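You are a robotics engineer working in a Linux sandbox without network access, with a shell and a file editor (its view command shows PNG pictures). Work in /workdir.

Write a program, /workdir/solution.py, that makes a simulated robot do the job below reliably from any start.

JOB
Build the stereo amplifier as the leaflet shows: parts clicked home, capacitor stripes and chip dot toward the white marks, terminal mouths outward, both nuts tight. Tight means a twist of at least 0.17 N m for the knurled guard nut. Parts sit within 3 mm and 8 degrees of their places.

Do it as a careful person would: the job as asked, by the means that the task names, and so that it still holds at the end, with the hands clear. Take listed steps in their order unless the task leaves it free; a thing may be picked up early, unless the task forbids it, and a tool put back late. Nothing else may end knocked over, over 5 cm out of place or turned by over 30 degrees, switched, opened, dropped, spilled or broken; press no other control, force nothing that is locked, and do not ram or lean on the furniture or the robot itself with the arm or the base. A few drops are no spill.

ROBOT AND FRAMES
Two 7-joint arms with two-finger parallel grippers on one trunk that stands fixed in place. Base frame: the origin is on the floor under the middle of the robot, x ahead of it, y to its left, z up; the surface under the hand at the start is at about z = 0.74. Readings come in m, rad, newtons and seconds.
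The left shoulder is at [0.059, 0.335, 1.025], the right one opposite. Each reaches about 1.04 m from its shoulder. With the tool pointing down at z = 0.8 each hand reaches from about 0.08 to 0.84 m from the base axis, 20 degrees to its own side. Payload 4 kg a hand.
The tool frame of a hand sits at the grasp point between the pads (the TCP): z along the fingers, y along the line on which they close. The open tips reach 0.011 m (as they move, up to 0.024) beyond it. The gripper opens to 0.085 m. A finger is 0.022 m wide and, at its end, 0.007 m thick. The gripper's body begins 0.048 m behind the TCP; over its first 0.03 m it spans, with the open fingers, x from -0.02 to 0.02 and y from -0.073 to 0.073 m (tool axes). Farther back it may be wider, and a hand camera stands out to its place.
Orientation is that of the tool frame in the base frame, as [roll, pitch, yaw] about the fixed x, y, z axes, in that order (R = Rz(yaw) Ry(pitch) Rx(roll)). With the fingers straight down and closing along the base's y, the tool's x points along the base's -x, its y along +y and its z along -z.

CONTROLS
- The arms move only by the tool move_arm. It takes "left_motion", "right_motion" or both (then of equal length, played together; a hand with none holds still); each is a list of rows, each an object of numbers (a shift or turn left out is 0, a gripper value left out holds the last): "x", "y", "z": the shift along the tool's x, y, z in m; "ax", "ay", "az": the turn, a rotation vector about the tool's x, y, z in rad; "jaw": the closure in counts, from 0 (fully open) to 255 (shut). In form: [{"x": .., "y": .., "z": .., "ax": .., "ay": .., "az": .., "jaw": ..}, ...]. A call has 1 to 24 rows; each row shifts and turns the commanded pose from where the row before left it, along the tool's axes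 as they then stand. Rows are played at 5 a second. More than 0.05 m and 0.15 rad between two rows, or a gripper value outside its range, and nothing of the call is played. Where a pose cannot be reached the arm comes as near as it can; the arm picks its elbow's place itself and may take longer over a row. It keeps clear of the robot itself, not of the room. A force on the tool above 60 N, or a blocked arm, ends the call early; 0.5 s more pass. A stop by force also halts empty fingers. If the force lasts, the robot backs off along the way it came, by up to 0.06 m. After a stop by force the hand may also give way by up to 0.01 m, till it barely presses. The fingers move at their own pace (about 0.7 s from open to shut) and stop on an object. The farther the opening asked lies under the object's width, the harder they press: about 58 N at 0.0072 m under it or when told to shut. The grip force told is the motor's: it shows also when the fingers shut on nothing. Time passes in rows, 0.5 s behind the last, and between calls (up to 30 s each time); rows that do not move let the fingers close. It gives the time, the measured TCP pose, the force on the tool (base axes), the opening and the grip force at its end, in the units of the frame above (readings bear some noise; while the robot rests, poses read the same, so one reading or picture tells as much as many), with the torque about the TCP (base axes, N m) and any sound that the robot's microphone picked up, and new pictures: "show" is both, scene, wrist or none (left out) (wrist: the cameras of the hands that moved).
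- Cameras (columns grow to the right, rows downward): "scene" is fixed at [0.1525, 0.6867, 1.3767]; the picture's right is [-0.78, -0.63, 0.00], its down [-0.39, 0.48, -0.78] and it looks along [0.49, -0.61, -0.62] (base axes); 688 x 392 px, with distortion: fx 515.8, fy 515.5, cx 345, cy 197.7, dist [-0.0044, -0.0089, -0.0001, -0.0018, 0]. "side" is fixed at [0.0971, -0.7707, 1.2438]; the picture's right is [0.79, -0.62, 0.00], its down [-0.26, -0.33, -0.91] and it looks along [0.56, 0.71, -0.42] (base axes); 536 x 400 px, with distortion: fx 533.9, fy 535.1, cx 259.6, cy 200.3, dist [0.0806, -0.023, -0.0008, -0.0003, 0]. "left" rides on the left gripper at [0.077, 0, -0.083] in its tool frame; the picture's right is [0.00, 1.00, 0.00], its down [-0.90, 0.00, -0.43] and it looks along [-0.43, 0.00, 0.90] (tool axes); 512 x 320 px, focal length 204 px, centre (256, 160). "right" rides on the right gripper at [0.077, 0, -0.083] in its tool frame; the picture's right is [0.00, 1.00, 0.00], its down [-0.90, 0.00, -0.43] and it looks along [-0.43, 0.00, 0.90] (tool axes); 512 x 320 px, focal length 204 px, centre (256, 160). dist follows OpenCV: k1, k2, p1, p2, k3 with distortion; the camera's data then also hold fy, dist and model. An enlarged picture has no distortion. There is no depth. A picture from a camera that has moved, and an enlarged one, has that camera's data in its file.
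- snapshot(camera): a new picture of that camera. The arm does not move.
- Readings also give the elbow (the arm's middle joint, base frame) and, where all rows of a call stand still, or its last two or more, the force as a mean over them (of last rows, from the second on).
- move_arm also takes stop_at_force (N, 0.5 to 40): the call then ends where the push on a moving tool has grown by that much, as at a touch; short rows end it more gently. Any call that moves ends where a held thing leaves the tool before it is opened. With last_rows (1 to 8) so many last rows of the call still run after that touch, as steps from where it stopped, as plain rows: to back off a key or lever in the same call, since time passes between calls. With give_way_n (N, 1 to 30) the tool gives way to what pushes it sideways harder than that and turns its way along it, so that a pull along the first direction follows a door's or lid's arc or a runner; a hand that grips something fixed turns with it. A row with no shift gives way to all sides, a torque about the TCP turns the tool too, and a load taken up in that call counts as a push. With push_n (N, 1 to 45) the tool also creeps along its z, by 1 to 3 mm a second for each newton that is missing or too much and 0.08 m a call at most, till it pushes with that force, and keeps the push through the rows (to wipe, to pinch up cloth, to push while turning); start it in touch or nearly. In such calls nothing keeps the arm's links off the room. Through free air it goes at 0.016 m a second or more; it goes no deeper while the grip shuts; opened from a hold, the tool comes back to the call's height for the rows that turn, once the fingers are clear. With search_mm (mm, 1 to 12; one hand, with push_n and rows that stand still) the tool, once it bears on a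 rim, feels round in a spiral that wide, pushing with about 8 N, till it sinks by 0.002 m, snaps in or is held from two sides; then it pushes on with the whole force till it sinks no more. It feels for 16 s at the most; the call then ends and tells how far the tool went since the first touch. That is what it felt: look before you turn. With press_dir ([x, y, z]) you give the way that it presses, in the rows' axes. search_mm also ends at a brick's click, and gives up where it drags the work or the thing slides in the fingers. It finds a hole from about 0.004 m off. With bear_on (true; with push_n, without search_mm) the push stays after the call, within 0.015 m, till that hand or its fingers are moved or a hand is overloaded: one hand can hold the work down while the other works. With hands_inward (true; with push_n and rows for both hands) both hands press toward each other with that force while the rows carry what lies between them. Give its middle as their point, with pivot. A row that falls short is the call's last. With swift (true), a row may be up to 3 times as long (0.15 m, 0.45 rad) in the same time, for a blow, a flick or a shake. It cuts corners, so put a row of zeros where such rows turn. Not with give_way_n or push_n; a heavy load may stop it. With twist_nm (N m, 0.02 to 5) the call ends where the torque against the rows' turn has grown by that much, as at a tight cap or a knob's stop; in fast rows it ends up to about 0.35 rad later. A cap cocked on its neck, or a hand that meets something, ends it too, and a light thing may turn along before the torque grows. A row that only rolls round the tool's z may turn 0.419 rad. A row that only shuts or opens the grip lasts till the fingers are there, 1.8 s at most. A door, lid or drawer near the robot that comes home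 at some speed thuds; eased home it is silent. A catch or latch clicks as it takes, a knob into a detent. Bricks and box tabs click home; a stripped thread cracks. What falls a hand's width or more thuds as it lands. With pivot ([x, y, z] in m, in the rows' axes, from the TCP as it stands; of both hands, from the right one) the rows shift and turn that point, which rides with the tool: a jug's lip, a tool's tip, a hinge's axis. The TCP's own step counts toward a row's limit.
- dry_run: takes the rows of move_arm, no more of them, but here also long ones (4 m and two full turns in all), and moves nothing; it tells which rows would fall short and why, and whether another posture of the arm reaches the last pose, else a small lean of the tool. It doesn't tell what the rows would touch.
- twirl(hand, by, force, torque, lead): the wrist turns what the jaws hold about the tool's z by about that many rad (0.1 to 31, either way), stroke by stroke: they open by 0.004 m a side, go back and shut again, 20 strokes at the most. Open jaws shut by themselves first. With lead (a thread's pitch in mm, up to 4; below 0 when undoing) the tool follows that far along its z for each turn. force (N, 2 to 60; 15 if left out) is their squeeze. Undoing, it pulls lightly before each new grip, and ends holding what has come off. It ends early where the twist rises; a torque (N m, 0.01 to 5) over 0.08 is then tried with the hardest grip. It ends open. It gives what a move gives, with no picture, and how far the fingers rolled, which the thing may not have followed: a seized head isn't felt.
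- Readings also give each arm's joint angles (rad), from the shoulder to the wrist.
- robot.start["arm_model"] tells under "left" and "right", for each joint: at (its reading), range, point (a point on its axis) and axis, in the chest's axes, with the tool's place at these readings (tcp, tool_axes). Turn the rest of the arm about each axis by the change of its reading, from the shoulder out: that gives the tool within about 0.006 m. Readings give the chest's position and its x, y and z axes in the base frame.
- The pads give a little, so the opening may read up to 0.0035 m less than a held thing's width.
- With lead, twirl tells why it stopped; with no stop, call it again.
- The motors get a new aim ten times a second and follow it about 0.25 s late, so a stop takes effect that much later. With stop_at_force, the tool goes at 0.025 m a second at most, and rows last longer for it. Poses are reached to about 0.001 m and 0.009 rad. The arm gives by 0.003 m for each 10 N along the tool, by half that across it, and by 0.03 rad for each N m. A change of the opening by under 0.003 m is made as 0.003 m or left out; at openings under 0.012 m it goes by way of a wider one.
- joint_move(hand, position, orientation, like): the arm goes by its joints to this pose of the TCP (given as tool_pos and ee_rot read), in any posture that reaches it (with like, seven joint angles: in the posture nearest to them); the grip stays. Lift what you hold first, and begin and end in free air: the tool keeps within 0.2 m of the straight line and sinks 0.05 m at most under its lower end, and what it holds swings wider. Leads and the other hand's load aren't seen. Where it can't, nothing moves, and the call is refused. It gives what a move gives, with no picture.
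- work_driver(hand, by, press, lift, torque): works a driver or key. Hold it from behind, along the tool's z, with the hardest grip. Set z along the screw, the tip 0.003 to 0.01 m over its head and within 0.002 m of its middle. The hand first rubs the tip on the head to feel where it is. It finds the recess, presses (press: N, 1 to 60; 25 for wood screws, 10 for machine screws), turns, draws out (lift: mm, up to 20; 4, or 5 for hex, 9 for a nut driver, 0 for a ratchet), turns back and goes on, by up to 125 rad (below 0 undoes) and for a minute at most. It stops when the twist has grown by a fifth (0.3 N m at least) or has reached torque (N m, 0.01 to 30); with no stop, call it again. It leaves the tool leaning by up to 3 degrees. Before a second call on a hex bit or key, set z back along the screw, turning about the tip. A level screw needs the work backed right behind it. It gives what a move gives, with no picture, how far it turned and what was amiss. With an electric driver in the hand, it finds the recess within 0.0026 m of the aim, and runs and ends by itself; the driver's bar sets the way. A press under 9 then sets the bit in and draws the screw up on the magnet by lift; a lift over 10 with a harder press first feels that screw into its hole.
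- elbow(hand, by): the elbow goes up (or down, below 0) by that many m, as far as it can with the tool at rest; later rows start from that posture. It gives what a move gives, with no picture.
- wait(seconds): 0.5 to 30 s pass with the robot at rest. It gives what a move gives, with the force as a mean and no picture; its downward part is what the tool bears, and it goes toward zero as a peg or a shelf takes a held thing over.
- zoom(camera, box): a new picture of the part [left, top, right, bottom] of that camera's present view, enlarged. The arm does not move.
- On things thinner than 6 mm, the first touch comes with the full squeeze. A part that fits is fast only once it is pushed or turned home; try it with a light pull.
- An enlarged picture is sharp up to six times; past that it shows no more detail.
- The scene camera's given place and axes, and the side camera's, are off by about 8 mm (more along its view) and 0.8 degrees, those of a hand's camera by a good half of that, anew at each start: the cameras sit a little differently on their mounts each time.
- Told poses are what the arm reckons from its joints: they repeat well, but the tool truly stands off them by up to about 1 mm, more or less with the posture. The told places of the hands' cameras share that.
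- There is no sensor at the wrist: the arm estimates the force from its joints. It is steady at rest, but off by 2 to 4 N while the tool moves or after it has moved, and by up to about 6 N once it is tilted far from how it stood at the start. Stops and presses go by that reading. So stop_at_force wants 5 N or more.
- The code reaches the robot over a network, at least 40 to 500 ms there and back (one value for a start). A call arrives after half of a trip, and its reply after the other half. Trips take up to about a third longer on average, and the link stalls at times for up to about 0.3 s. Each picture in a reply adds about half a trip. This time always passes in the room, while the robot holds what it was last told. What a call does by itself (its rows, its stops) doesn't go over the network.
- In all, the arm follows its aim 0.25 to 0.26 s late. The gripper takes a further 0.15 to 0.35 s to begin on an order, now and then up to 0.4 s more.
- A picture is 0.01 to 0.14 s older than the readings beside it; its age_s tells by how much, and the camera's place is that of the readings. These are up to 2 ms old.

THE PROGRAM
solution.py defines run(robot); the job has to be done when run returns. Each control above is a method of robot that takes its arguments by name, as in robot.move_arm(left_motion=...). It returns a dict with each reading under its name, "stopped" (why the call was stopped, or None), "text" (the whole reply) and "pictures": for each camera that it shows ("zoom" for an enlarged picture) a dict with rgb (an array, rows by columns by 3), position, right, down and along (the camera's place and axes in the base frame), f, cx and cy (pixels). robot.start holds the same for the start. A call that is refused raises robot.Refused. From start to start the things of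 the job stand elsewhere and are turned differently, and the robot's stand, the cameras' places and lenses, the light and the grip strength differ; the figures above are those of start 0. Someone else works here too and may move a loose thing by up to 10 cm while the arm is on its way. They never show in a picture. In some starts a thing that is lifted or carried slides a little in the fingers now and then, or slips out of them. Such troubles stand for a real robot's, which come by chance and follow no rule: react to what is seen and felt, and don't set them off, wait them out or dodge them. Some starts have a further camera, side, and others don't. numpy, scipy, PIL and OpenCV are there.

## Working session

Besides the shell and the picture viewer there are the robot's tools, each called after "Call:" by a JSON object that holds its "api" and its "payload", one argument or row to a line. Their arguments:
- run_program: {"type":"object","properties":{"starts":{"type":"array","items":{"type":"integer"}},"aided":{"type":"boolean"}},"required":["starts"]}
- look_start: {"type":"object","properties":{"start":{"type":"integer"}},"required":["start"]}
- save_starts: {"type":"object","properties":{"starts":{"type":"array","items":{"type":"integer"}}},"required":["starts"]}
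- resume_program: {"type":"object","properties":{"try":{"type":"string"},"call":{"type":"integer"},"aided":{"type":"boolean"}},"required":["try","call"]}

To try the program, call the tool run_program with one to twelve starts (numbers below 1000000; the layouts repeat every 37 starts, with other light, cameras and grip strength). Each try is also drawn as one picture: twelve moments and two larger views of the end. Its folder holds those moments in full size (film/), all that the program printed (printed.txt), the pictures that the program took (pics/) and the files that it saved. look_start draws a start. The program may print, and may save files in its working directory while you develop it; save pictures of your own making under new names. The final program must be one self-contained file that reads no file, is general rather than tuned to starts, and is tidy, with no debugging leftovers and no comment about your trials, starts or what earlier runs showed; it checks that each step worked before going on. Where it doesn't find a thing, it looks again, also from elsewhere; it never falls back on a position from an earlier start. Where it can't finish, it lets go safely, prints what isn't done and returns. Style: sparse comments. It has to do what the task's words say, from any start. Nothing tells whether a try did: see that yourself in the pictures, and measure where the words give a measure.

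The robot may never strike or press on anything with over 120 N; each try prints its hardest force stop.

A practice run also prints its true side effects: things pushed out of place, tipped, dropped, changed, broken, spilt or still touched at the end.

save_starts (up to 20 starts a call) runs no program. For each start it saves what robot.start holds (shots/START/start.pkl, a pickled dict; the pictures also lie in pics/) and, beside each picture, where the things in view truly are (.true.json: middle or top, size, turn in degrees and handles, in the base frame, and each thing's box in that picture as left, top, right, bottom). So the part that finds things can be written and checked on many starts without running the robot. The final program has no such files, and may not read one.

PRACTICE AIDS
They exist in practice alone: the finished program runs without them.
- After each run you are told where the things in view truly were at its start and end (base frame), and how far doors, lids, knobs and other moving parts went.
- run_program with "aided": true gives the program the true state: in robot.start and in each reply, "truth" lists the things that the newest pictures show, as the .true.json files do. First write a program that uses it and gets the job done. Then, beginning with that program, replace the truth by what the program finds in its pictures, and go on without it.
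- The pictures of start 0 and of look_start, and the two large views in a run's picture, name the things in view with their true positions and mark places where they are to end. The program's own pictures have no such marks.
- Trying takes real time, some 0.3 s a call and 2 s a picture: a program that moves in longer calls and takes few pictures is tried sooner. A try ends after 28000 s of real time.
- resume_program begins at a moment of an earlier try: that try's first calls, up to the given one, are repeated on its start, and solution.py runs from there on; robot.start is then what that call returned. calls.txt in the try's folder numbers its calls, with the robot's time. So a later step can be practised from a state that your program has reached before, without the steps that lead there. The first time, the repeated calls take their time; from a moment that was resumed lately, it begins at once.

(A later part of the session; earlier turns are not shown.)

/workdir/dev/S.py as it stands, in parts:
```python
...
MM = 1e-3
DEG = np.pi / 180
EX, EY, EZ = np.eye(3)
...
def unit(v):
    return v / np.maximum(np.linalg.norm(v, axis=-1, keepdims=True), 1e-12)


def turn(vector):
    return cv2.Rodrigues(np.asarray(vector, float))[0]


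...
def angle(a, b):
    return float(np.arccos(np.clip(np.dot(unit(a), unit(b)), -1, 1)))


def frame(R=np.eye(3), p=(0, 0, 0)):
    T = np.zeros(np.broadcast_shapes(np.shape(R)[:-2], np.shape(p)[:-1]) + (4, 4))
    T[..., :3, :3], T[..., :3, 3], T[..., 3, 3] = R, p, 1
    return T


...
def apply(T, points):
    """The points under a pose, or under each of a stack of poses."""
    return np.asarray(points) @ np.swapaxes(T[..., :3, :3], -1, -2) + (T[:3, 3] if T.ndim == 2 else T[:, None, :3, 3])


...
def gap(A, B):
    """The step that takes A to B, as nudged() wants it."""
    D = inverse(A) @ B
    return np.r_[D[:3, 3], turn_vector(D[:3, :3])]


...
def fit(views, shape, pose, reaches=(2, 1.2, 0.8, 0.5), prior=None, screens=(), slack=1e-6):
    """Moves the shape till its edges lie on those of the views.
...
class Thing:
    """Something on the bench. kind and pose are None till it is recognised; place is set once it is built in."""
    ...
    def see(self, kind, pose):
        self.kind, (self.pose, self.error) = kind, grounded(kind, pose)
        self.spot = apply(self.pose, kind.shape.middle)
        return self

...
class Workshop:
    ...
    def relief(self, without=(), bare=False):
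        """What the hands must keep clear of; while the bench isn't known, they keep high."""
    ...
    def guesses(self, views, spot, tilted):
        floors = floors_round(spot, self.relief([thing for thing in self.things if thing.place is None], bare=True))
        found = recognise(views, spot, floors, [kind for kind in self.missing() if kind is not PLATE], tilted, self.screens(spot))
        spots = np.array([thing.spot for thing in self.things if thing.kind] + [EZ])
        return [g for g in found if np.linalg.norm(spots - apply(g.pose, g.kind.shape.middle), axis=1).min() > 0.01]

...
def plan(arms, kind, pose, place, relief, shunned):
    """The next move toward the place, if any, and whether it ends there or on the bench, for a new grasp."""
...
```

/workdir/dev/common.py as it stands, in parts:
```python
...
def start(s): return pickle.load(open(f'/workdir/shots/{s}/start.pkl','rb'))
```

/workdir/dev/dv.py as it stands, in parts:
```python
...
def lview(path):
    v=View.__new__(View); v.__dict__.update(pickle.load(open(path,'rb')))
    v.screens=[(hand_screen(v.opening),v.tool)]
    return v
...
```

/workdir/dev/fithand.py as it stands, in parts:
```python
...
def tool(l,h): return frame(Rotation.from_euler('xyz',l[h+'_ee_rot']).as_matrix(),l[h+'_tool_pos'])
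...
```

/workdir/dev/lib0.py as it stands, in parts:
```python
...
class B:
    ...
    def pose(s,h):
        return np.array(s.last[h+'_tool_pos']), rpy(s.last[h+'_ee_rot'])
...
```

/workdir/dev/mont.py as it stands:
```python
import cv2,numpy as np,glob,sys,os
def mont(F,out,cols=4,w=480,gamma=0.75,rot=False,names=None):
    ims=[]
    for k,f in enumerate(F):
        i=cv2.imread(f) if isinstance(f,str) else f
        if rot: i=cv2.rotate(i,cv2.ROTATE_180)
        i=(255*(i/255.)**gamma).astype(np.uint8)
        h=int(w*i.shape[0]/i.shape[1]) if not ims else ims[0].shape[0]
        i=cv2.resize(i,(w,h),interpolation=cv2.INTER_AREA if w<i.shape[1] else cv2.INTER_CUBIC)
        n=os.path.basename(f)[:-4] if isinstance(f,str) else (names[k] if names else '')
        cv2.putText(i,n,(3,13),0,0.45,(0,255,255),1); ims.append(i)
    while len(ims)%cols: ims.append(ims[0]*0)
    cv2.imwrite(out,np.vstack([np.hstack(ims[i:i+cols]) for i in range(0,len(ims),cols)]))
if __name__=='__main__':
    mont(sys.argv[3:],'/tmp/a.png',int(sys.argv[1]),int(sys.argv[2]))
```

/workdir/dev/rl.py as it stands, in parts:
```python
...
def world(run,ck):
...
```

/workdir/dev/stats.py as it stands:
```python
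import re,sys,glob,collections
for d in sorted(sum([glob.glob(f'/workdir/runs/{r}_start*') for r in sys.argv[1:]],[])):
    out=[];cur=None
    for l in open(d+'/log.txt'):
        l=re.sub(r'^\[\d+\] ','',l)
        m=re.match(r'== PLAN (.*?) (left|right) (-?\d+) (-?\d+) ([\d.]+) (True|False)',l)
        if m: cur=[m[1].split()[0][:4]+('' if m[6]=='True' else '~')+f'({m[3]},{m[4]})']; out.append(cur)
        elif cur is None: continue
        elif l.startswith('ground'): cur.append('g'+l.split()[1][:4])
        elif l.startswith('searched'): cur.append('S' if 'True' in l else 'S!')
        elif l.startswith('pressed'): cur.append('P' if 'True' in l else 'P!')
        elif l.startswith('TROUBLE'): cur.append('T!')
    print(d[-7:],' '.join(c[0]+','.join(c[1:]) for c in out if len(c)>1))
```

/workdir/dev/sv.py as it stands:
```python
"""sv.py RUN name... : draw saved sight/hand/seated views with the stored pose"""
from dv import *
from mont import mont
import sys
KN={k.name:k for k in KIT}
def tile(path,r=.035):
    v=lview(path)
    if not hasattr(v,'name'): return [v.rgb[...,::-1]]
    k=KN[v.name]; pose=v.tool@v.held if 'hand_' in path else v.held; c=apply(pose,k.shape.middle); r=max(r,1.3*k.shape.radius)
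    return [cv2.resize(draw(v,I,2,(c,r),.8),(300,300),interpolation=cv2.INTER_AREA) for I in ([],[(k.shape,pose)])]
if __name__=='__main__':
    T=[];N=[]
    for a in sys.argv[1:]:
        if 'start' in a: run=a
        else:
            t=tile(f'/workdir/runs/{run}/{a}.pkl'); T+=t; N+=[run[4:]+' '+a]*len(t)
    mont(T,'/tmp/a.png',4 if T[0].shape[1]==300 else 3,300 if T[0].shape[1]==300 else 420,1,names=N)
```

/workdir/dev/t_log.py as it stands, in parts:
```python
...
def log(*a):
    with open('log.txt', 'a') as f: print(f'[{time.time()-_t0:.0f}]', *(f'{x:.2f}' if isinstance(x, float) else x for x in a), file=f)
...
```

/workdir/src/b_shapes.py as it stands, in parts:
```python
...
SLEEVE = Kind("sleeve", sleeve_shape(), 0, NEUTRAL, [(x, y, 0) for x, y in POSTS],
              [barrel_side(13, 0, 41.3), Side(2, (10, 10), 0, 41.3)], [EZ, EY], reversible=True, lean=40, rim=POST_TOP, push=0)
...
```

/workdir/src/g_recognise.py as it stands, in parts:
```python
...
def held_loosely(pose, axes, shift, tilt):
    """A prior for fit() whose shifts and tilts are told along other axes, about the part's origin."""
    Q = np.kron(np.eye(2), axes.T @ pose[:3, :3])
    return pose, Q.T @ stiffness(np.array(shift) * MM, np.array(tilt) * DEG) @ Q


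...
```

```bash
cd /workdir/dev; cat > q.py <<'E'
from rl import *
import time
R='/workdir/runs/018_start13/'
w=world('018_start13','p10'); w.things=[t for t in w.things if not (t.kind is SLEEVE and abs(t.spot[0]-.168)<.01 and abs(t.spot[1]+.2775)<.01)]
vs=[lview(R+n+'.pkl') for n in ('close_038','close_039')]
g=w.guesses(vs,np.array([.095,.06,-.016]),False)[0]
t=Thing(None).see(SLEEVE,g.pose); w.things.append(t); print(t.spot*1e3,t.error*1e3)
t0=time.time()
move,last=plan(w.arms,SLEEVE,t.true_pose,SLEEVE.places[1],w.relief([t]),[])
print(time.time()-t0, move and (move.cost,move.arm.hand,move.width,(move.start@move.hold),move.end),last)
E
python3 q.py; cd ..; awk '/CKPT p7 /,/CKPT p9 /' runs/018_start4/log.txt | cut -c1-200 | head -120
```

```text
[ 87.5  52.1 -12.5] 0.8506879298864354
3.2150537967681885 (np.float64(2.8390443083043575), 'left', np.float64(0.041299999999999996), array([[-1. ,  0. , -0. ,  0.1],
       [ 0. ,  1. , -0. ,  0.1],
       [ 0. , -0. , -1. ,  0. ],
       [ 0. ,  0. ,  0. ,  1. ]]), array([[ 0.7,  0. , -0.7, -0.2],
       [ 0.7,  0. ,  0.7,  0.1],
       [ 0. , -1. ,  0. , -0. ],
       [ 0. ,  0. ,  0. ,  1. ]])) False
[1634] CKPT p7 time 1072.50 cpu 55.22 MB 238
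[1637] == PLAN capacitor left -30 60 3.13 False [ 47.8 485.4 -14.8] [-200.   50.  -28.]
[1647] sight sight_011 0.78 102.53 [-0.4  1.1  0.5] [-0.1 -0.3  0.4]
[1654]    feel 4.88 [-1.4 -0.6  1.4] True
[1656]    feel 4.78 [-2.  -1.3  1.8] True
[1656] down 1.64 [0.4 0.1 0.6] [-2.  -1.3  1.8]
[1657] ground 2.28 [-2.9 -1.8  8.2]
[1662] grip 22.10 22.00 [-2.1 -0.2 -0.3] [-0.1  0.   0. ] 37.30
[1666] hand hand_019 0.67 0.67 0 [-0.7 -0.2  0.9] 0.09 22.10
[1677] hand hand_020 0.55 0.55 0 [-0.2 -0.1 -0.1] -0.06 22.10
[1682]    feel 5.93 [-2.9 -1.8  1.5] True
[1684]    feel 5.93 [-2.5 -1.4  1.2] True
[1684] put [0.3 0.7 1.9] [-2.5 -1.4  1.2]
[1688] == PLAN capacitor right -10 -10 2.28 True [-199.7   50.7   -9.4] [48. 61.  2.]
[1688] UNWIND left [-0.2  1.4 -1.1  1.4  0.1  1.1  1.8] 1.07
[1695] unwound [-0.6  0.2 -0.8  1.7  0.1  1.3  1.4] 0.19 0.35
[1704] sight sight_012 0.73 87.99 [-0.9  1.1 -0.3] [ 0.2 -0.3  0.3]
[1710]    feel -0.63 [-1.3 -0.3  0.1] False
[1710] down 9.27 [ 0.1  0.1 -0.6] [-1.3 -0.3  0.1]
[1716] grip 22.10 22.00 [-0.8 -1.  -1.7] [0.1 0.4 0.5] 36.80
[1720] hand hand_021 0.76 0.76 0 [-1.6  0.2  0.5] 0.15 22.10
[1730] hand hand_022 0.58 0.58 0 [-0.   0.3  0. ] 0.00 22.10
[1730] board 0.78 443 [ 0.2 -0.4  0.4] [-0.   0.1 -0.1] 0.00
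[1740]    feel 5.60 [-3.4 -0.6  3.8] True
[1743]    feel 5.60 [-3.8 -0.4  2.8] True
[1743] touch [-1.2 -0.   1.6] rim 3.80 [-3.8 -0.4  2.8]
[1749]   push 14 {} [47.2 56.3 37.7] F [-5.8 -0.6 12.7] 
[1754]   push 25 {} [47.  56.2 37.4] F [-6.8 -1.2 24.4] 
[1759]   push 2 {} [47.5 56.6 37.8] F [-5.  -0.9  9.2] 
[1759] pushed False [-1.1  0.1  1.5]
[1766] board 0.79 541 [ 0.6 -0.6  0.4] [-0.1  0.1 -0.2] 0.00
[1766] seated seated_006 0.72 83.33 [-0.1 -0.7  1.2] [-0.7  0.3 -4.5] True
[1776]    feel 5.97 [-0.4 -1.6  0.3] True
[1781]    feel 6.07 [-0.7 -1.7  0.2] True
[1781] press right [0.1 0.2 3.1]
[1787]   push 20 {} [47.4 61.1 62.2] F [-0.8 -0.3 15. ] 
[1795] HEARD right heard: snap
[1795]   push 33 {} [46.9 61.2 61.1] F [-0.7  0.1 31.1] heard: snap
[1801]   push 2 {} [47.4 61.4 61.3] F [-0.6 -0.8 10.2] 
[1801] pressed True [-0.6  0.4  1.9]
[1803] CKPT p8 time 1179.40 cpu 60.18 MB 238
[1804] DRAG capacitor [-42.6 497.9 -14.7] [-35.  -60.6   0. ]
[1820]    feel 9.01 [-1.6 -0.2  1.8] True
[1822]    feel 8.91 [-2.  -1.1  2.3] True
[1830]   push 6 {} [-81.8 437.5  -0.9] F [0.1 3.  6.2] 
[1833]   push 2 {} [-83.1 436.   -1. ] F [-0.9  1.   2.5] 
[1833] TROUBLE Gone the capacitor has been drawn out [-83.1 436.   -1. ]
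[1836] search ['capacitor'] [-0.   0.5 -0. ]
[1840] sv [-0.1  0.5 -0. ] 0.69 sv_029
[1840] search ['capacitor'] [-0.   0.5 -0. ]
[1846] sv [-0.   0.5 -0. ] 0.69 sv_030
[1847] search ['capacitor'] None
[1851] sv [-0.1  0.4 -0. ] 0.98 sv_031
[1858] sv [ 0.2  0.4 -0. ] 0.81 sv_032
[1863] sv [-0.2  0.1 -0. ] 0.87 sv_033
[1868] sv [ 0.1  0.2 -0. ] 0.54 sv_034
[1875] sv [-0.2  0.3 -0. ] 0.38 sv_035
[1882] sv [-0.2  0.  -0. ] 0.18 sv_036
[1889] sv [ 0.2  0.1 -0. ] 0.15 sv_037
[1896] sv [ 0.1  0.5 -0. ] 0.06 sv_038
[1904] sv [-0.1 -0.3 -0. ] 0.94 sv_039
[1917] sv [ 0.2 -0.3 -0. ] 0.88 sv_040
[1922] sv [-0.  -0.4 -0. ] 0.42 sv_041
[1927] sv [-0.3 -0.1 -0. ] 0.27 sv_042
[1932] sv [-0.2 -0.4 -0. ] 0.13 sv_043
[1937] sv [-0.  -0.1 -0. ] 0.12 sv_044
[1944] sv [ 0.3 -0.2 -0. ] 0.09 sv_045
[1951] exam [-52.2 519.5 -16. ] close_051 capacitor 0.55 -23.42 -23.42
[1960] exam [-52.2 519.5 -16. ] close_052 capacitor 0.65 57.27 56.15
[1975] exam [-52.2 519.5 -16. ] close_053 capacitor 0.46 -26.09 -26.09
[1981] exam [-55.2 489.5 -16. ] close_054 capacitor 0.83 130.13 66.74
[1988] exam [-44.  498.3 -14.8] close_055 capacitor 0.77 122.33 62.37
[1989] DRAG capacitor [-43.3 498.3 -14.8] [-35.  -60.6   0. ]
[2000]    feel 9.09 [-0.8 -1.9  1.3] True
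[2002]    feel 9.19 [ 0.2 -2.  -0.1] True
[2013]   push 6 {} [-82.5 437.5  -1. ] F [0.7 1.7 4.9] 
[2016]   push 2 {} [-83.  436.4  -1.1] F [-0.4  0.9  2.9] 
[2016] TROUBLE Gone the capacitor has been drawn out [-83.  436.4  -1.1]
[2019] search ['capacitor'] [-0.   0.5 -0. ]
[2023] sv [-0.1  0.5 -0. ] 0.69 sv_046
[2023] search ['capacitor'] [-0.   0.5 -0. ]
[2028] sv [-0.1  0.5 -0. ] 0.69 sv_047
[2028] search ['capacitor'] None
[2032] sv [-0.1  0.4 -0. ] 0.98 sv_048
[2037] sv [ 0.2  0.4 -0. ] 0.81 sv_049
[2042] sv [-0.2  0.1 -0. ] 0.87 sv_050
[2046] sv [ 0.1  0.2 -0. ] 0.54 sv_051
[2051] sv [-0.2  0.3 -0. ] 0.31 sv_052
[2055] sv [-0.2  0.  -0. ] 0.18 sv_053
[2061] sv [ 0.2  0.1 -0. ] 0.15 sv_054
[2066] sv [ 0.1  0.5 -0. ] 0.04 sv_055
[2073] sv [-0.1 -0.2 -0. ] 0.95 sv_056
[2083] sv [ 0.2 -0.3 -0. ] 0.88 sv_057
[2088] sv [-0.  -0.4 -0. ] 0.52 sv_058
[2092] sv [-0.2 -0.4 -0. ] 0.18 sv_059
[2097] sv [-0.3 -0.1 -0. ] 0.18 sv_060
[2104] sv [ 0.3 -0.2 -0. ] 0.20 sv_061
[2110] exam [-52.  521.1 -16. ] close_056 capacitor 0.53 11.48 11.48
[2117] exam [-52.  521.1 -16. ] close_057 capacitor 0.64 58.54 52.80
[2132] exam [-52.  521.1 -16. ] close_058 capacitor 0.52 -8.02 -8.02
[2139] exam [-60.9 490.9 -16. ] close_059 capacitor 0.81 123.26 58.14
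[2145] exam [-44.5 500.7 -14.7] close_060 capacitor 0.78 124.59 66.48
[2145] DRAG capacitor [-43.8 501.  -14.5] [-35.  -60.6   0. ]
[2164]    feel 8.81 [-1.  -2.8  3.5] True
[2170]    feel 8.81 [-0.8 -2.3  3.5] True
[2201]   push 6 {} [-82.5 441.5  -0.9] F [0.8 2.7 5.6] 
[2203]   push 2 {} [-83.6 439.6  -0.8] F [-0.3  0.8  3.2] 
[2203] TROUBLE Gone the capacitor has been drawn out [-83.6 439.6  -0.8]
[2206] search ['capacitor'] [-0.   0.5 -0. ]
[2211] sv [-0.1  0.5 -0. ] 0.68 sv_062
[2215] sv [-0.1  0.6 -0. ] 0.03 sv_063
[2220] exam [-98.9 411.  -16. ] close_061 capacitor 0.20 -20.50 -20.50
[2227] exam [-98.9 411.  -16. ] close_062 capacitor 0.37 -9.81 -9.81
[2228] search ['capacitor'] [-0.   0.5 -0. ]
[2233] sv [-0.1  0.5 -0. ] 0.68 sv_064
[2236] sv [-0.1  0.5 -0. ] 0.08 sv_065
[2237] search ['capacitor'] None
[2242] sv [-0.1  0.4 -0. ] 0.97 sv_066
[2246] sv [-0.2  0.1 -0. ] 0.86 sv_067
[2252] sv [ 0.2  0.4 -0. ] 0.86 sv_068
```

```bash
cd /workdir/dev; python3 rl.py 018_start4 p8 -0.2 0.12 0.33 0.65 20; cd ..; awk '/CKPT p8 /,/CKPT p9 /' runs/018_start4/log.txt | grep -v ' sv ' | cut -c1-200 | tail -62
```

```text
[2206] search ['capacitor'] [-0.   0.5 -0. ]
[2220] exam [-98.9 411.  -16. ] close_061 capacitor 0.20 -20.50 -20.50
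[2227] exam [-98.9 411.  -16. ] close_062 capacitor 0.37 -9.81 -9.81
[2228] search ['capacitor'] [-0.   0.5 -0. ]
[2237] search ['capacitor'] None
[2319] exam [-41.6 493.9 -16. ] close_063 capacitor 0.84 135.13 85.29
[2326] exam [-40.4 502.9 -14. ] close_064 capacitor 0.83 132.93 75.45
[2327] DRAG capacitor [-40.7 503.4 -15.6] [-35.  -60.6   0. ]
[2356]    feel 9.97 [-1.8 -1.7  0.3] True
[2369]    feel 9.97 [-1.7 -1.8 -0.1] True
[2407]   push 6 {} [-80.3 443.4  -0.9] F [-1.2  2.1  5.3] 
[2410]   push 2 {} [-81.6 441.1  -1. ] F [-1.5 -0.   2.8] 
[2410] TROUBLE Gone the capacitor has been drawn out [-81.6 441.1  -1. ]
[2413] search ['capacitor'] [-0.   0.5 -0. ]
[2417] search ['capacitor'] [-0.   0.5 -0. ]
[2422] search ['capacitor'] None
[2504] exam [-55.8 522.  -16. ] close_065 capacitor 0.85 115.41 78.61
[2516] exam [-42.6 505.3 -16.9] close_066 capacitor 0.79 112.55 74.18
[2525] == PLAN capacitor left -20 -20 7.97 False [-44.9 504.7 -14.7] [-211.1   62.5  -16.6]
[2537] sight sight_013 0.77 131.16 [-1.8  1.8  0.2] [-0.1 -0.5  0.5]
[2544]    feel 0.33 [-2.1 -1.5  2.1] False
[2544] down 12.91 [ 0.3 -0.3  0.3] [-2.1 -1.5  2.1]
[2552] grip 34.00 33.80 [-0.8 -1.6  1.3] [-0.   0.1 -0. ] 36.90
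[2564] hand hand_023 0.82 0.82 0 [-0.2  0.  -0.9] -0.29 34.00
[2575] hand hand_024 0.85 0.85 0 [-0.  -0.  -0.1] -0.16 34.00
[2580]    feel 4.63 [-2.5 -0.7  1. ] True
[2583]    feel 4.53 [-2.4 -0.9  0.8] True
[2583] put [-0.  -0.1  0.5] [-2.4 -0.9  0.8]
[2586] == PLAN capacitor right 60 -30 4.19 True [-199.9   49.9  -16.1] [ 48. -61.   2.]
[2597] sight sight_014 0.85 97.13 [-0.   1.7  0.2] [0.  0.5 0.2]
[2605]    feel 3.32 [-1.1  8.   2.8] True
[2606]    feel 3.22 [-1.4  7.3  7.6] False
[2606] down 1.18 [-0.4  0.4 -0.5] [-1.4  7.3  7.6]
[2607] ground 0.72 [-1.5  7.3  7.8]
[2613] grip 22.10 22.00 [-1.1  7.8  1.8] [ 0.  -0.7 -0. ] 31.60
[2617] hand hand_025 0.81 0.81 0 [-1.8  0.2  0.5] 0.93 22.10
[2634] hand hand_026 0.59 0.59 0 [-0.1  0.3 -0.2] -0.20 22.10
[2635] board 0.70 781 [ 0.2 -0.4  0.4] [-0.1  0.  -0.1] 5.00
[2648]    feel 7.83 [-2.1  1.   4.2] True
[2652]    feel 7.63 [-1.8  0.7  3.1] True
[2652] touch [-0.4 -0.7  3.6] rim 3.80 [-1.8  0.7  3.1]
[2712]   push 10 {'search_mm': 3} [ 41.2 -75.1  37.5] F [-0.3  0.6  8.6] the right tool went since the first touch: [-0.0069, -0.0011, 0.0001]
[2718]   push 2 {} [ 41.3 -75.3  37.5] F [4.5 3.1 1.9] 
[2722]    feel 6.03 [-2.6  0.2  2. ] True
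[2722] searched True [-7.6 -1.2  2. ]
[2729]   push 14 {} [ 41.4 -75.5  37.2] F [-3.8  0.2 11.9] 
[2735]   push 25 {} [ 41.5 -75.6  36.6] F [-3.5 -0.7 24.2] 
[2741]   push 2 {} [ 41.7 -75.3  37.5] F [-2.8  0.9  8.8] 
[2741] pushed False [-7.3 -1.1  1.9]
[2747] board 0.63 1137 [-3.4 -2.2  1. ] [-0.2 -0.1 -0.9] 5.00
[2747] seated seated_007 0.65 51.82 [-0.1 -0.1 -0.4] [-2.6 -0.5 -3.2] True
[2758] board 0.81 522 [-5.3 -1.4  0.4] [ 0.2 -0.3 -1. ] 5.00
[2759] seated seated_008 0.70 58.31 [-0.4 -0.5  0.8] [-0.3 -0.  -0.6] True
[2769]    feel 5.76 [-1.4 -1.8  1.7] True
[2774]    feel 5.66 [-0.4 -0.9 -0.2] True
[2774] press right [0.9 0.5 2.7]
[2781]   push 20 {} [ 48.7 -60.7  61.7] F [-1.1 -0.6 14.9] 
[2788] HEARD right heard: snap
[2788]   push 33 {} [ 48.1 -60.2  60.7] F [-2.  -1.5 31.6] heard: snap
[2795]   push 2 {} [ 48.  -60.4  60.8] F [-0.3 -0.1 10.1] 
[2795] pressed True [0.  0.6 1.5]
[2797] CKPT p9 time 1879.70 cpu 99.68 MB 281
```

View /tmp/a.png

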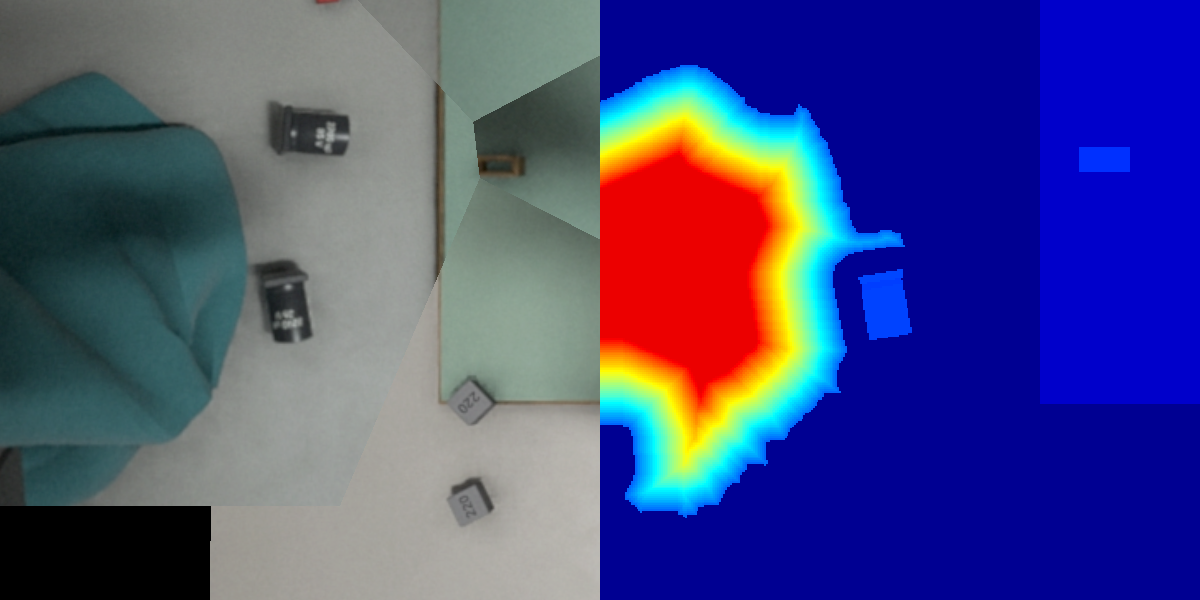

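```bash
cd /workdir/dev; python3 stats.py 018 | cut -c1-420; cd ..; awk '/CKPT p16 /,/CKPT p19 /' runs/018_start2/log.txt | grep -v ' sv ' | cut -c1-220 | head -70
```

```text
_start1 rela(-30,-30)T!,T! rela(40,40)P fuse~(-18,-20)g-0.8 fuse(60,-30)g1.15,T! fuse(-15,10)P chip(0,0)g0.59 term(-40,50)g0.29 term~(-10,-10)g0.75 term(50,-40)g0.33,P capa(60,-30)g1.04,S capa(60,-30)g0.88,P nut~(0,0)T! nut~(-30,60)g0.87,T! nut(0,0)g0.48 nut(0,0)S volu(10,10)g0.28 tone(0,0)g0.04 tone(0,0)g0.05
start10 rela(0,0)P fuse~(-10,-10)g0.36 fuse(60,-30)g0.56,P term(50,-40)P term(50,-40)g0.88 capa(60,-30)g0.70 capa(60,-30)g0.79,P slee(0,0)T! slee(60,-30)g0.67 volu(10,10)g0.46 tone(0,0)g0.53 tone(0,0)g0.46
start11 rela(0,0)P fuse~(-20,-30)g-0.1 fuse(60,-30)g0.96,P term~(0,0)g0.59 term(50,-40)g0.74,P term(60,-30)g0.97,P chok(30,30)P capa(60,-30)g1.49,P capa(60,-30)g1.42 slee(20,20)S nut(0,0)S volu(20,20)g0.60 tone(10,10)g0.89,S tone(0,0)g0.84,S
start13 rela(0,0)P fuse(40,-50)g1.28,P term(-40,50)g0.79 capa~(-40,50)g1.07 capa(0,0)T! capa(0,0)P capa~(-30,60)g0.52 heat(1,20)S slee(10,10)T!
start14 rela(0,0)S,P fuse~(0,0)g0.41 fuse(60,-30)g0.14,P term~(0,0)g2.42 term(50,-40)g1.69,T! term(0,0)P term(60,-30)g1.87 chok(0,0)P capa~(-30,60)g0.62 capa~(-30,60)g0.60 capa(-10,-10)S!,S!,S!,T!,T! capa~(0,0)g0.89 capa(60,-30)g0.58,P heat(0,0)S,P! slee(20,20)S,T! nut~(10,10)g1.19 nut~(-30,60)g2.49 volu(0,0)g2.29,P tone(10,10)g1.73 tone(10,10)g1.85
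_start2 rela(0,0)T! rela(0,0)P fuse~(36,10)g1.16 fuse(60,-30)g0.83,P term~(10,10)g0.51 term(50,-40)T! term(-30,60)g0.78 term~(0,0)g0.55 term(60,-30)g0.61 chok(0,0)P chok~(0,0)g0.79 chok(60,-30)P capa~(-40,50)g1.95 capa(60,-30)g0.20 slee(0,0)S nut(0,0)S volu(0,0)g0.62,P tone(0,0)g0.43,T!,T! tone(0,0)T! tone(0,0)g0.42 tone(0,0)g1.01
start29 rela(10,10)P fuse~(20,20)g0.83,T! fuse~(0,0)g1.00 fuse(60,-30)g1.51,P term(-30,60)S,T! term(50,-40)g1.11 capa~(-30,60)g1.42 capa~(-30,60)g1.71,T! capa~(-30,60)g1.28 guar(-30,-30)g0.49 volu(0,0)g1.20 tone(0,0)g0.93,S tone(0,0)g1.13
_start3 rela(0,0)P fuse~(10,10)g0.52 fuse(60,-30)g0.60,P term~(0,0)g0.86 term(50,-40)g1.23 term~(-20,-20)g0.55 term(60,-30)g0.31 capa~(26,30)T! capa~(13,-20)g0.24 capa(60,-30)g1.15 capa~(-40,50)g1.05 capa(0,0)T! slee(0,0)S nut~(10,10)g0.74 nut(0,0)T! nut(0,0)S volu(0,0)g0.91,S,P tone(0,0)g0.46 tone(0,0)g0.96,S,P
_start4 rela(20,20)P fuse(40,-50)g2.26,P chip(-30,-30)P term~(10,10)g0.49 term(50,-40)T! term(-30,60)g0.68 term~(-13,-20)g0.22 term(60,-30)g0.71,S,P chok(0,0)P chok(10,10)S capa~(-30,60)g2.28 capa(-10,-10)P,T!,T!,T!,T! capa(60,-30)g0.72,S,P heat(0,0)S slee(10,10)S slee(0,0)S guar(-30,-30)g0.63,S nut(0,0)S nut~(-30,60)g0.71 volu(0,0)g-0.0 tone(10,10)g0.43 tone(0,0)g0.11,S
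_start5 fuse(50,-40)g0.17,P chip~(-40,50)g1.27 term(50,-40)g1.42,P term~(0,0)T! term(50,-40)g0.54 capa~(40,-50)g0.58,T! capa~(40,-50)g0.11,T! capa(60,-30)g1.52,S capa(55,-20)g0.60,S,T! nut~(10,10)g1.19,T! nut(0,0)S volu(0,0)g0.88 tone(10,10)g0.41 tone(10,10)g1.08,P
_start6 rela(30,30)P fuse(40,-50)g0.87,P term~(0,0)g1.07 term(50,-40)g0.77 term~(0,0)g1.23 term(60,-30)g1.19 capa(60,-30)g1.67,P nut~(10,10)g1.26 nut(53,0)g1.62,S volu~(30,30)g1.15 volu(0,0)g0.82 tone(0,0)g0.90 tone(0,0)g1.27
_start9 rela(50,-40)g0.75,T! rela~(0,0)g-3.3,T! rela~(50,-40)g1.22 rela(60,-30)T! rela(-40,50)g-0.0,P fuse(40,-50)g0.95,P chip(10,10)P term(50,-40)g0.62,T! term(0,0)g0.64 term(-30,60)g0.74,P chok(20,20)S capa~(-40,50)g1.61 slee(11,20)S volu(0,0)g0.81,P tone(-20,-20)g0.81,S tone(0,0)g0.98
[3834] CKPT p16 time 2019.80 cpu 70.01 MB 236
[3834] == PLAN tone knob right 0 0 2.32 True [ 139.8 -124.6  -10.4] [-50.   75.    6.5]
[3843] sight sight_025 0.91 79.35 [ 0.1  1.1 -0. ] [-0.  -0.1 -2.8]
[3851]    feel 2.93 [-1.5  0.6  3.7] False
[3851] down 2.05 [ 0.1  0.3 -1.6] [-1.5  0.6  3.7]
[3855] ground 0.43 [-1.4  0.6  3.9]
[3865] grip 20.50 20.60 [ 0.8 -0.2 -0. ] [-0.1 -0.1  0.1] 47.10
[3872] hand hand_046 0.81 0.81 0 [0.1 0.2 0.5] -0.21 20.50
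[3893] hand hand_047 0.47 0.47 0 [0.2 0.1 0.3] -0.20 20.50
[3894] board 0.71 480 [-0.7  0.1  0.4] [ 0.   0.  -0.1] 5.00
[3907] FOLLOW [  0.2   1.9 -11.4 -11.3  -3.   -6.7] [-1.7 -2.  20.6] [ 0.4  0.8 -0.4  1.4  0.3  0.9  0.7] 
[3917] TROUBLE Blocked the right hand didn't get where it should [-50.   74.6  52.6]
[3930] FOLLOW [-0.4 -2.  11.8  7.  -1.  -2. ] [-0.5  0.3 -0.8] [ 0.4  0.8 -0.4  1.4  0.3  1.   0.8] 
[3930] TROUBLE Blocked the right hand didn't get where it should [-51.9  74.2  70.8]
[3947] hand hand_048 0.58 0.58 0 [ 0.  -0.2  0.1] 0.05 20.50
[3955]    feel 12.46 [-1.2 -0.5  0.9] True
[3961]    feel 12.46 [-0.6  0.1  0. ] True
[3961] put [1.1 2.  8.5] [-0.6  0.1  0. ]
[3976] REFIND refind_001 [101.2 216.1] 0.81 [ 2.1  0.9  0.   0.   0.  -0.2] [ 0.3  1.   0.3 -0.4 -0.4 -0. ]
[3977] == PLAN tone knob right 0 0 2.24 True [ 140.9 -122.6   -3.1] [-50.   75.    6.5]
[3986] sight sight_026 0.29 -31.42 [-2.8  3.1  0. ] [0.  0.  0.9]
[3986] TROUBLE Gone the tone knob isn't where it was [ 141.1 -122.3   61.9]
[3989] search ['tone knob'] [ 0.1 -0.1 -0. ]
[4004] exam [ 138.6 -117.   -16. ] close_039 tone knob 0.76 53.01 23.25
[4013] exam [ 135.7 -117.5  -11.5] close_040 tone knob 0.82 62.33 34.41
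[4014] == PLAN tone knob right 0 0 2.31 True [ 136.3 -117.1  -11.2] [-50.   75.    6.5]
[4019] sight sight_027 0.86 68.79 [0.6 0.5 0. ] [-0.  -0.  -2.9]
[4026]    feel 2.92 [-2.1 -1.5  5.1] False
[4026] down 2.05 [ 0.6  0.4 -1.6] [-2.1 -1.5  5.1]
[4031] ground 0.42 [-2.  -1.5  5.3]
[4044] grip 20.90 20.60 [ 0.2 -0.5 -1.1] [ 0.5 -0.4  0.1] 55.20
[4052] hand hand_049 0.75 0.76 2 [ 0.4  0.3 -0.3] 0.11 20.90
[4073] hand hand_050 0.62 0.62 0 [0.  0.1 0.1] 0.08 20.90
[4073] board 0.77 324 [-0.7 -0.2  0.8] [0.1 0.  0. ] 0.00
[4088]    feel 8.66 [-0.7  0.  -1.2] True
[4096]    feel 5.96 [ 0.5 -0.9 -0.4] True
[4102]    feel 5.06 [ 0.5 -1.1  0.8] True
[4102] touch [ 1.1 -0.3  1.1] rim 10.50 [ 0.5 -1.1  0.8]
[4111]   push 14 {} [-50.   74.2  33.6] F [-0.2 -2.3 12.8] 
[4121] HEARD right heard: snap
[4121]   push 25 {} [-50.   74.   32.9] F [-0.6 -2.7 23.7] heard: snap
[4131]   push 2 {} [-49.8  74.2  32.8] F [ 0.5 -0.8  6.1] 
[4131] pushed True [ 1.2 -0.3 -0. ]
[4138] CKPT p17 time 2169.40 cpu 75.13 MB 236
[4138] == PLAN tone knob right 0 0 2.30 True [ -86.2 -245.3  -11. ] [-50.   25.    6.5]
[4146] sight sight_028 0.86 69.70 [-0.3  1.6  0. ] [-0.1  0.  -1.7]
[4154]    feel 3.61 [-0.4 -0.3  1. ] True
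[4159]    feel 3.61 [-0.8 -0.3  0.9] True
[4159] down 2.05 [ 0.5  0.7 -0.9] [-0.8 -0.3  0.9]
[4164] ground 1.01 [-3.1 -0.2  9.1]
[4175] grip 20.90 20.60 [-0.8  1.8  0.5] [ 0.4 -0.6 -0.2] 46.80
[4182] hand hand_051 0.80 0.80 2 [0.4 0.3 0.4] -0.00 20.90
[4197] hand hand_052 0.62 0.62 0 [-0.   0.1 -0. ] -0.06 20.90
[4198] board 0.67 376 [-0.7 -0.1  0.5] [-0.  -0.1  0. ] 5.00
[4214]    feel 5.37 [ 1.2 -2.4  0.2] True
[4220]    feel 5.37 [ 1.  -2.2  0.3] True
[4220] touch [ 0.9 -0.7  1.4] rim 10.50 [ 1.  -2.2  0.3]
[4228]   push 14 {} [-50.3  24.3  34.5] F [ 1.  -3.5 12.9] 
[4236] HEARD right heard: snap
[4236]   push 25 {} [-50.5  23.8  33.2] F [-0.3 -3.5 24.2] heard: snap
[4245]   push 2 {} [-50.2  23.9  33.3] F [ 1.8 -1.4  5.5] 
[4245] pushed True [ 1. -1. -0.]
[4250] CKPT p18 time 2221.70 cpu 76.67 MB 236
[4250] DOUBTS []
[4257] END
```

```bash
cd /workdir/dev; python3 sv.py 018_start2 hand_046 hand_047 hand_048 hand_050; cat hold.py
```

```text
"""hold.py RUN..: replays the first in-hand fits"""
from rl import *
import sv,re,S
S.log=lambda *a:OUT.append(a); S.keep=lambda *a:''
class Sh:
    def screens(s,*a): return []
for d in sorted(sum([glob.glob(f'/workdir/runs/{r}_start*') for r in sys.argv[2:]],[])):
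    last=None
    for l in open(d+'/log.txt'):
        if m:=re.search(r'sight (sight_\d+)',l): last=m[1]
        if (m:=re.search(r'hand (hand_\d+) (.*)',l)) and last:
            s,v=lview(f'{d}/{last}.pkl'),lview(f'{d}/{m[1]}.pkl'); last=None
            if not re.search(sys.argv[1],v.name): continue
            e=Errand.__new__(Errand); e.kind=sv.KN[v.name]; e.held=h=v.held; e.shop=Sh(); e.thing=None; e.arm=v; OUT=[]
            e.see_hold(v,s.pose[:3,3]-apply(s.held,e.kind.shape.middle))
            print(d[-2:],m[1][5:],v.name[:5],re.sub(' +',' ',m[2])[:42].ljust(42),'->',*(f'{x:.2f}' if isinstance(x,float) else x for x in OUT[0][2:-1]),'yaw %.1f'%(gap(h,e.held)[5]/DEG))
```

View /tmp/a.png

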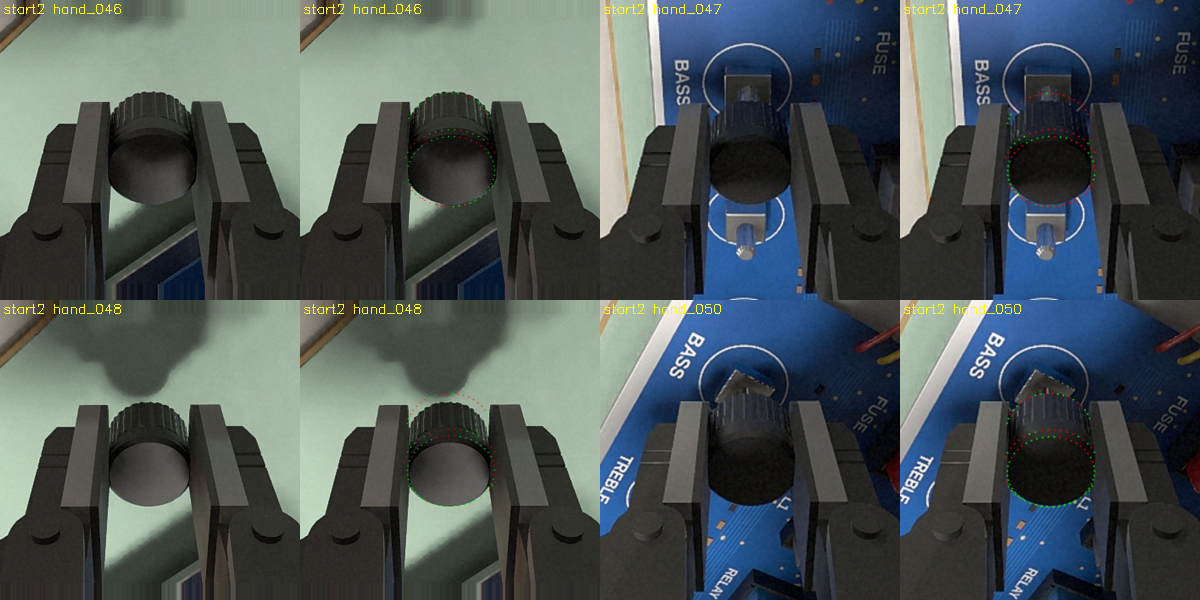

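```bash
cd /workdir/dev; cat > q.py <<'E'
from rl import *
import sv,re,S,sys
for d in sorted(sum([glob.glob(f'/workdir/runs/{r}_start*') for r in sys.argv[1:]],[])):
    last=None; prev=None
    for l in open(d+'/log.txt'):
        if m:=re.search(r'sight (sight_\d+)',l): last=m[1]
        if (m:=re.search(r'hand (hand_\d+) (\S+) (\S+) (\d+) (.*)',l)):
            first=last is not None; last=None
            if first or float(m[2])>max(prev-.1,0) or float(m[2])>.72: prev=float(m[2]); continue
            v=lview(f'{d}/{m[1]}.pkl'); kind=sv.KN[v.name]; pose=v.tool@v.held; closing=v.tool[:3,1]
            way=unit(-EZ+closing*closing[2]); side=np.cross(closing,way); middle=apply(pose,kind.shape.middle); F=[]
            for far in (0,2.5,5,7.5,10):
              for a in np.arange(-2,3)*25*DEG if far else [0]:
                for swing in (0,-12,12):
                    Q=turn(closing*swing*DEG); start=frame(Q,middle-Q@middle+(way*np.cos(a)+side*np.sin(a))*far*MM)@pose
                    _,stiff=held_loosely(start,np.c_[side,closing,way],(1,.25,1),(.3,3 if swing else 1,.3))
                    s=fit([v],kind.shape,start,(1.5,.8,.5),(start,stiff)); F.append((s.support,s.pose))
            s,p=max(F,key=lambda f:f[0]); dm=apply(p,kind.shape.middle)-middle
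            if s>float(m[2])+.06: print(d[-7:],m[1][5:],v.name[:5].ljust(5),'prev',prev,m[2],m[3],re.sub(' +',' ',m[5])[:24].ljust(24),'-> %.2f down %.1f side %.1f swing %.1f lean %.0f'%(s,dm@way*1e3,dm@side*1e3,(pose[:3,:3]@gap(pose,p)[3:])@closing/DEG,angle(v.tool[:3,2],-EZ)/DEG*np.sign(v.tool[2,0])),flush=True)
            prev=float(m[2])
E
python3 q.py 018 > /tmp/o1 & python3 q.py 016 > /tmp/o2; wait; cat /tmp/o1 /tmp/o2
```

```text
start10 028 sleev prev 0.8 0.56 0.59 [ 0.2 0. -1.2] -0.00 12. -> 0.74 down 8.5 side 2.9 swing -17.4 lean 10
start11 012 termi prev 0.83 0.69 0.69 [ 0. -0. -0.] -0.25 19.9 -> 0.79 down 1.7 side -2.6 swing 7.5 lean -40
start11 018 choke prev 0.89 0.60 0.78 [-0.3 -0. -0.4] -4.46 16 -> 0.91 down 3.6 side -0.9 swing -0.5 lean 29
start13 004 fuse  prev 0.9 0.71 0.71 [ 0.1 -0.1 0.1] 0.02 18. -> 0.85 down 0.7 side -3.0 swing 0.7 lean -50
start13 008 termi prev 0.81 0.62 0.62 [ 0. 0. -0.1] -0.47 20.1 -> 0.74 down 2.5 side -4.0 swing 11.7 lean -39
start13 014 choke prev 0.87 0.45 0.71 [-0.9 -0.3 3.7] 1.23 16. -> 0.84 down 4.1 side -1.1 swing 1.6 lean 0
start14 002 relay prev 0.88 0.69 0.70 [ 1.3 -0.1 -2.2] 2.18 15 -> 0.81 down -2.0 side 1.1 swing 1.3 lean -0
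start14 021 capac prev 0.71 0.61 0.65 [-1.4 -0. 1.2] -1.08 22. -> 0.72 down 2.2 side 0.4 swing -1.4 lean 60
start14 037 sleev prev 0.73 0.58 0.58 [0. 0.1 0. ] 0.21 12.70  -> 0.70 down 6.8 side -1.8 swing 1.7 lean 21
_start2 003 relay prev 0.88 0.66 0.66 [-0.1 -0.1 -0. ] 0.32 15 -> 0.76 down -1.0 side 0.7 swing 1.6 lean -0
_start2 025 capac prev 0.69 0.54 0.56 [-3. 0. 3.5] -1.68 22.00 -> 0.66 down 5.4 side 1.0 swing -1.9 lean 50
_start2 029 capac prev 0.78 0.63 0.63 [ 0.5 -0.4 0.5] 0.01 33. -> 0.77 down 5.1 side -2.2 swing 0.8 lean -1
_start2 047 tone  prev 0.81 0.47 0.47 [0.2 0.1 0.3] -0.20 20.5 -> 0.68 down 8.0 side -6.5 swing 0.9 lean 0
_start3 043 nut   prev 0.69 0.47 0.47 [-0.7 -0. -0.7] 1.39 20. -> 0.78 down -1.4 side -0.9 swing -0.6 lean -0
_start3 047 tone  prev 0.71 0.56 0.56 [-0.6 0.1 -0.6] 0.64 20. -> 0.63 down -1.3 side -0.2 swing -0.0 lean -0
_start4 016 choke prev 0.96 0.59 0.61 [ 0.8 0.1 -0.9] 3.34 16. -> 0.72 down -0.8 side 0.7 swing 2.2 lean -0
_start4 020 capac prev 0.67 0.55 0.55 [-0.2 -0.1 -0.1] -0.06 2 -> 0.67 down 3.4 side 1.7 swing -0.4 lean 60
_start5 010 termi prev 0.83 0.67 0.67 [-0. -0. -0.1] -0.35 20. -> 0.75 down 2.3 side -4.4 swing 10.2 lean -40
_start5 013 termi prev 0.85 0.72 0.72 [0. 0.3 0. ] -0.22 20.00 -> 0.79 down 0.2 side -0.8 swing -0.8 lean -40
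_start5 029 capac prev 0.82 0.65 0.65 [ 0. -0.2 0. ] 0.28 22.0 -> 0.74 down 1.6 side -1.3 swing -1.3 lean 10
_start5 031 heat  prev 0.9 0.49 0.81 [0.1 0. 2.4] -0.55 29.90 -> 0.89 down 2.4 side 0.1 swing -0.6 lean -0
_start6 018 choke prev 0.88 0.69 0.69 [-0.1 0.2 -0.1] 0.41 16. -> 0.77 down -0.7 side 0.4 swing 2.9 lean 1
_start9 011 fuse  prev 0.88 0.68 0.68 [0.2 0.1 0.1] 0.00 18.90 -> 0.78 down 0.5 side -2.0 swing 1.3 lean -50
_start9 030 capac prev 0.75 0.65 0.65 [ 0.2 -0.4 0.3] 0.03 21. -> 0.73 down 4.2 side 0.9 swing 0.0 lean 48
_start9 042 nut   prev 0.78 0.68 0.68 [ 0. -0.1 0.1] 0.03 20.4 -> 0.74 down -0.4 side 0.5 swing 1.5 lean 0
_start9 044 nut   prev 0.81 0.59 0.59 [-0. -0.1 0. ] 0.16 20.4 -> 0.67 down -0.0 side 0.1 swing 3.0 lean -0
start12 002 relay prev 0.84 0.72 0.72 [-0.1 0. -0.1] 0.54 15.7 -> 0.84 down 1.7 side -1.3 swing 2.0 lean -1
start12 018 capac prev 0.71 0.51 0.51 [-0.1 -0.1 0. ] -0.04 22 -> 0.61 down -0.3 side -2.2 swing -8.6 lean 49
start12 036 nut   prev 0.81 0.69 0.69 [ 0.1 -0.1 0.1] -0.32 20 -> 0.82 down 3.1 side 0.4 swing 0.3 lean 41
start12 040 volum prev 0.68 0.56 0.56 [-0.1 0.1 -0.1] 0.03 28. -> 0.73 down -1.0 side -1.1 swing -1.8 lean -1
start18 013 termi prev 0.74 0.50 0.53 [ 1.5 -0.3 -0.7] 6.70 20 -> 0.87 down 4.2 side 3.2 swing 13.7 lean 50
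start18 019 capac prev 0.79 0.68 0.68 [ 0.1 -0.2 0.1] 0.26 22. -> 0.75 down 1.0 side 0.1 swing -0.9 lean 59
start20 036 nut   prev 0.76 0.59 0.59 [-0.1 0.1 0. ] 0.33 20.5 -> 0.68 down 1.8 side -1.3 swing 0.3 lean -1
start24 036 sleev prev 0.85 0.47 0.47 [-0. 0.2 0. ] 0.03 12.50 -> 0.56 down 3.1 side -2.0 swing 1.3 lean -0
start28 013 termi prev 0.79 0.65 0.65 [0.2 0.1 0.1] -0.25 19.9 -> 0.92 down 6.3 side 4.1 swing 12.7 lean 50
start32 020 capac prev 0.73 0.59 0.59 [-0.2 -0. 0. ] -0.22 22. -> 0.66 down 2.0 side 0.6 swing -1.2 lean 60
_start7 014 choke prev 0.83 0.53 0.64 [ 0.3 0.1 -0.2] 4.25 16. -> 0.75 down 0.3 side -0.1 swing 3.8 lean 0
_start7 018 capac prev 0.6 0.47 0.56 [-2.1 0.1 2.5] -1.48 21. -> 0.70 down 6.8 side 1.1 swing -1.9 lean 50
_start7 022 capac prev 0.61 0.51 0.55 [-2. -0.1 2.5] -1.72 21. -> 0.66 down 5.7 side 0.8 swing -2.1 lean 49
_start7 040 volum prev 0.7 0.57 0.57 [-0. -0.2 -0. ] -0.03 28 -> 0.75 down -0.6 side -1.2 swing -1.4 lean -1
```

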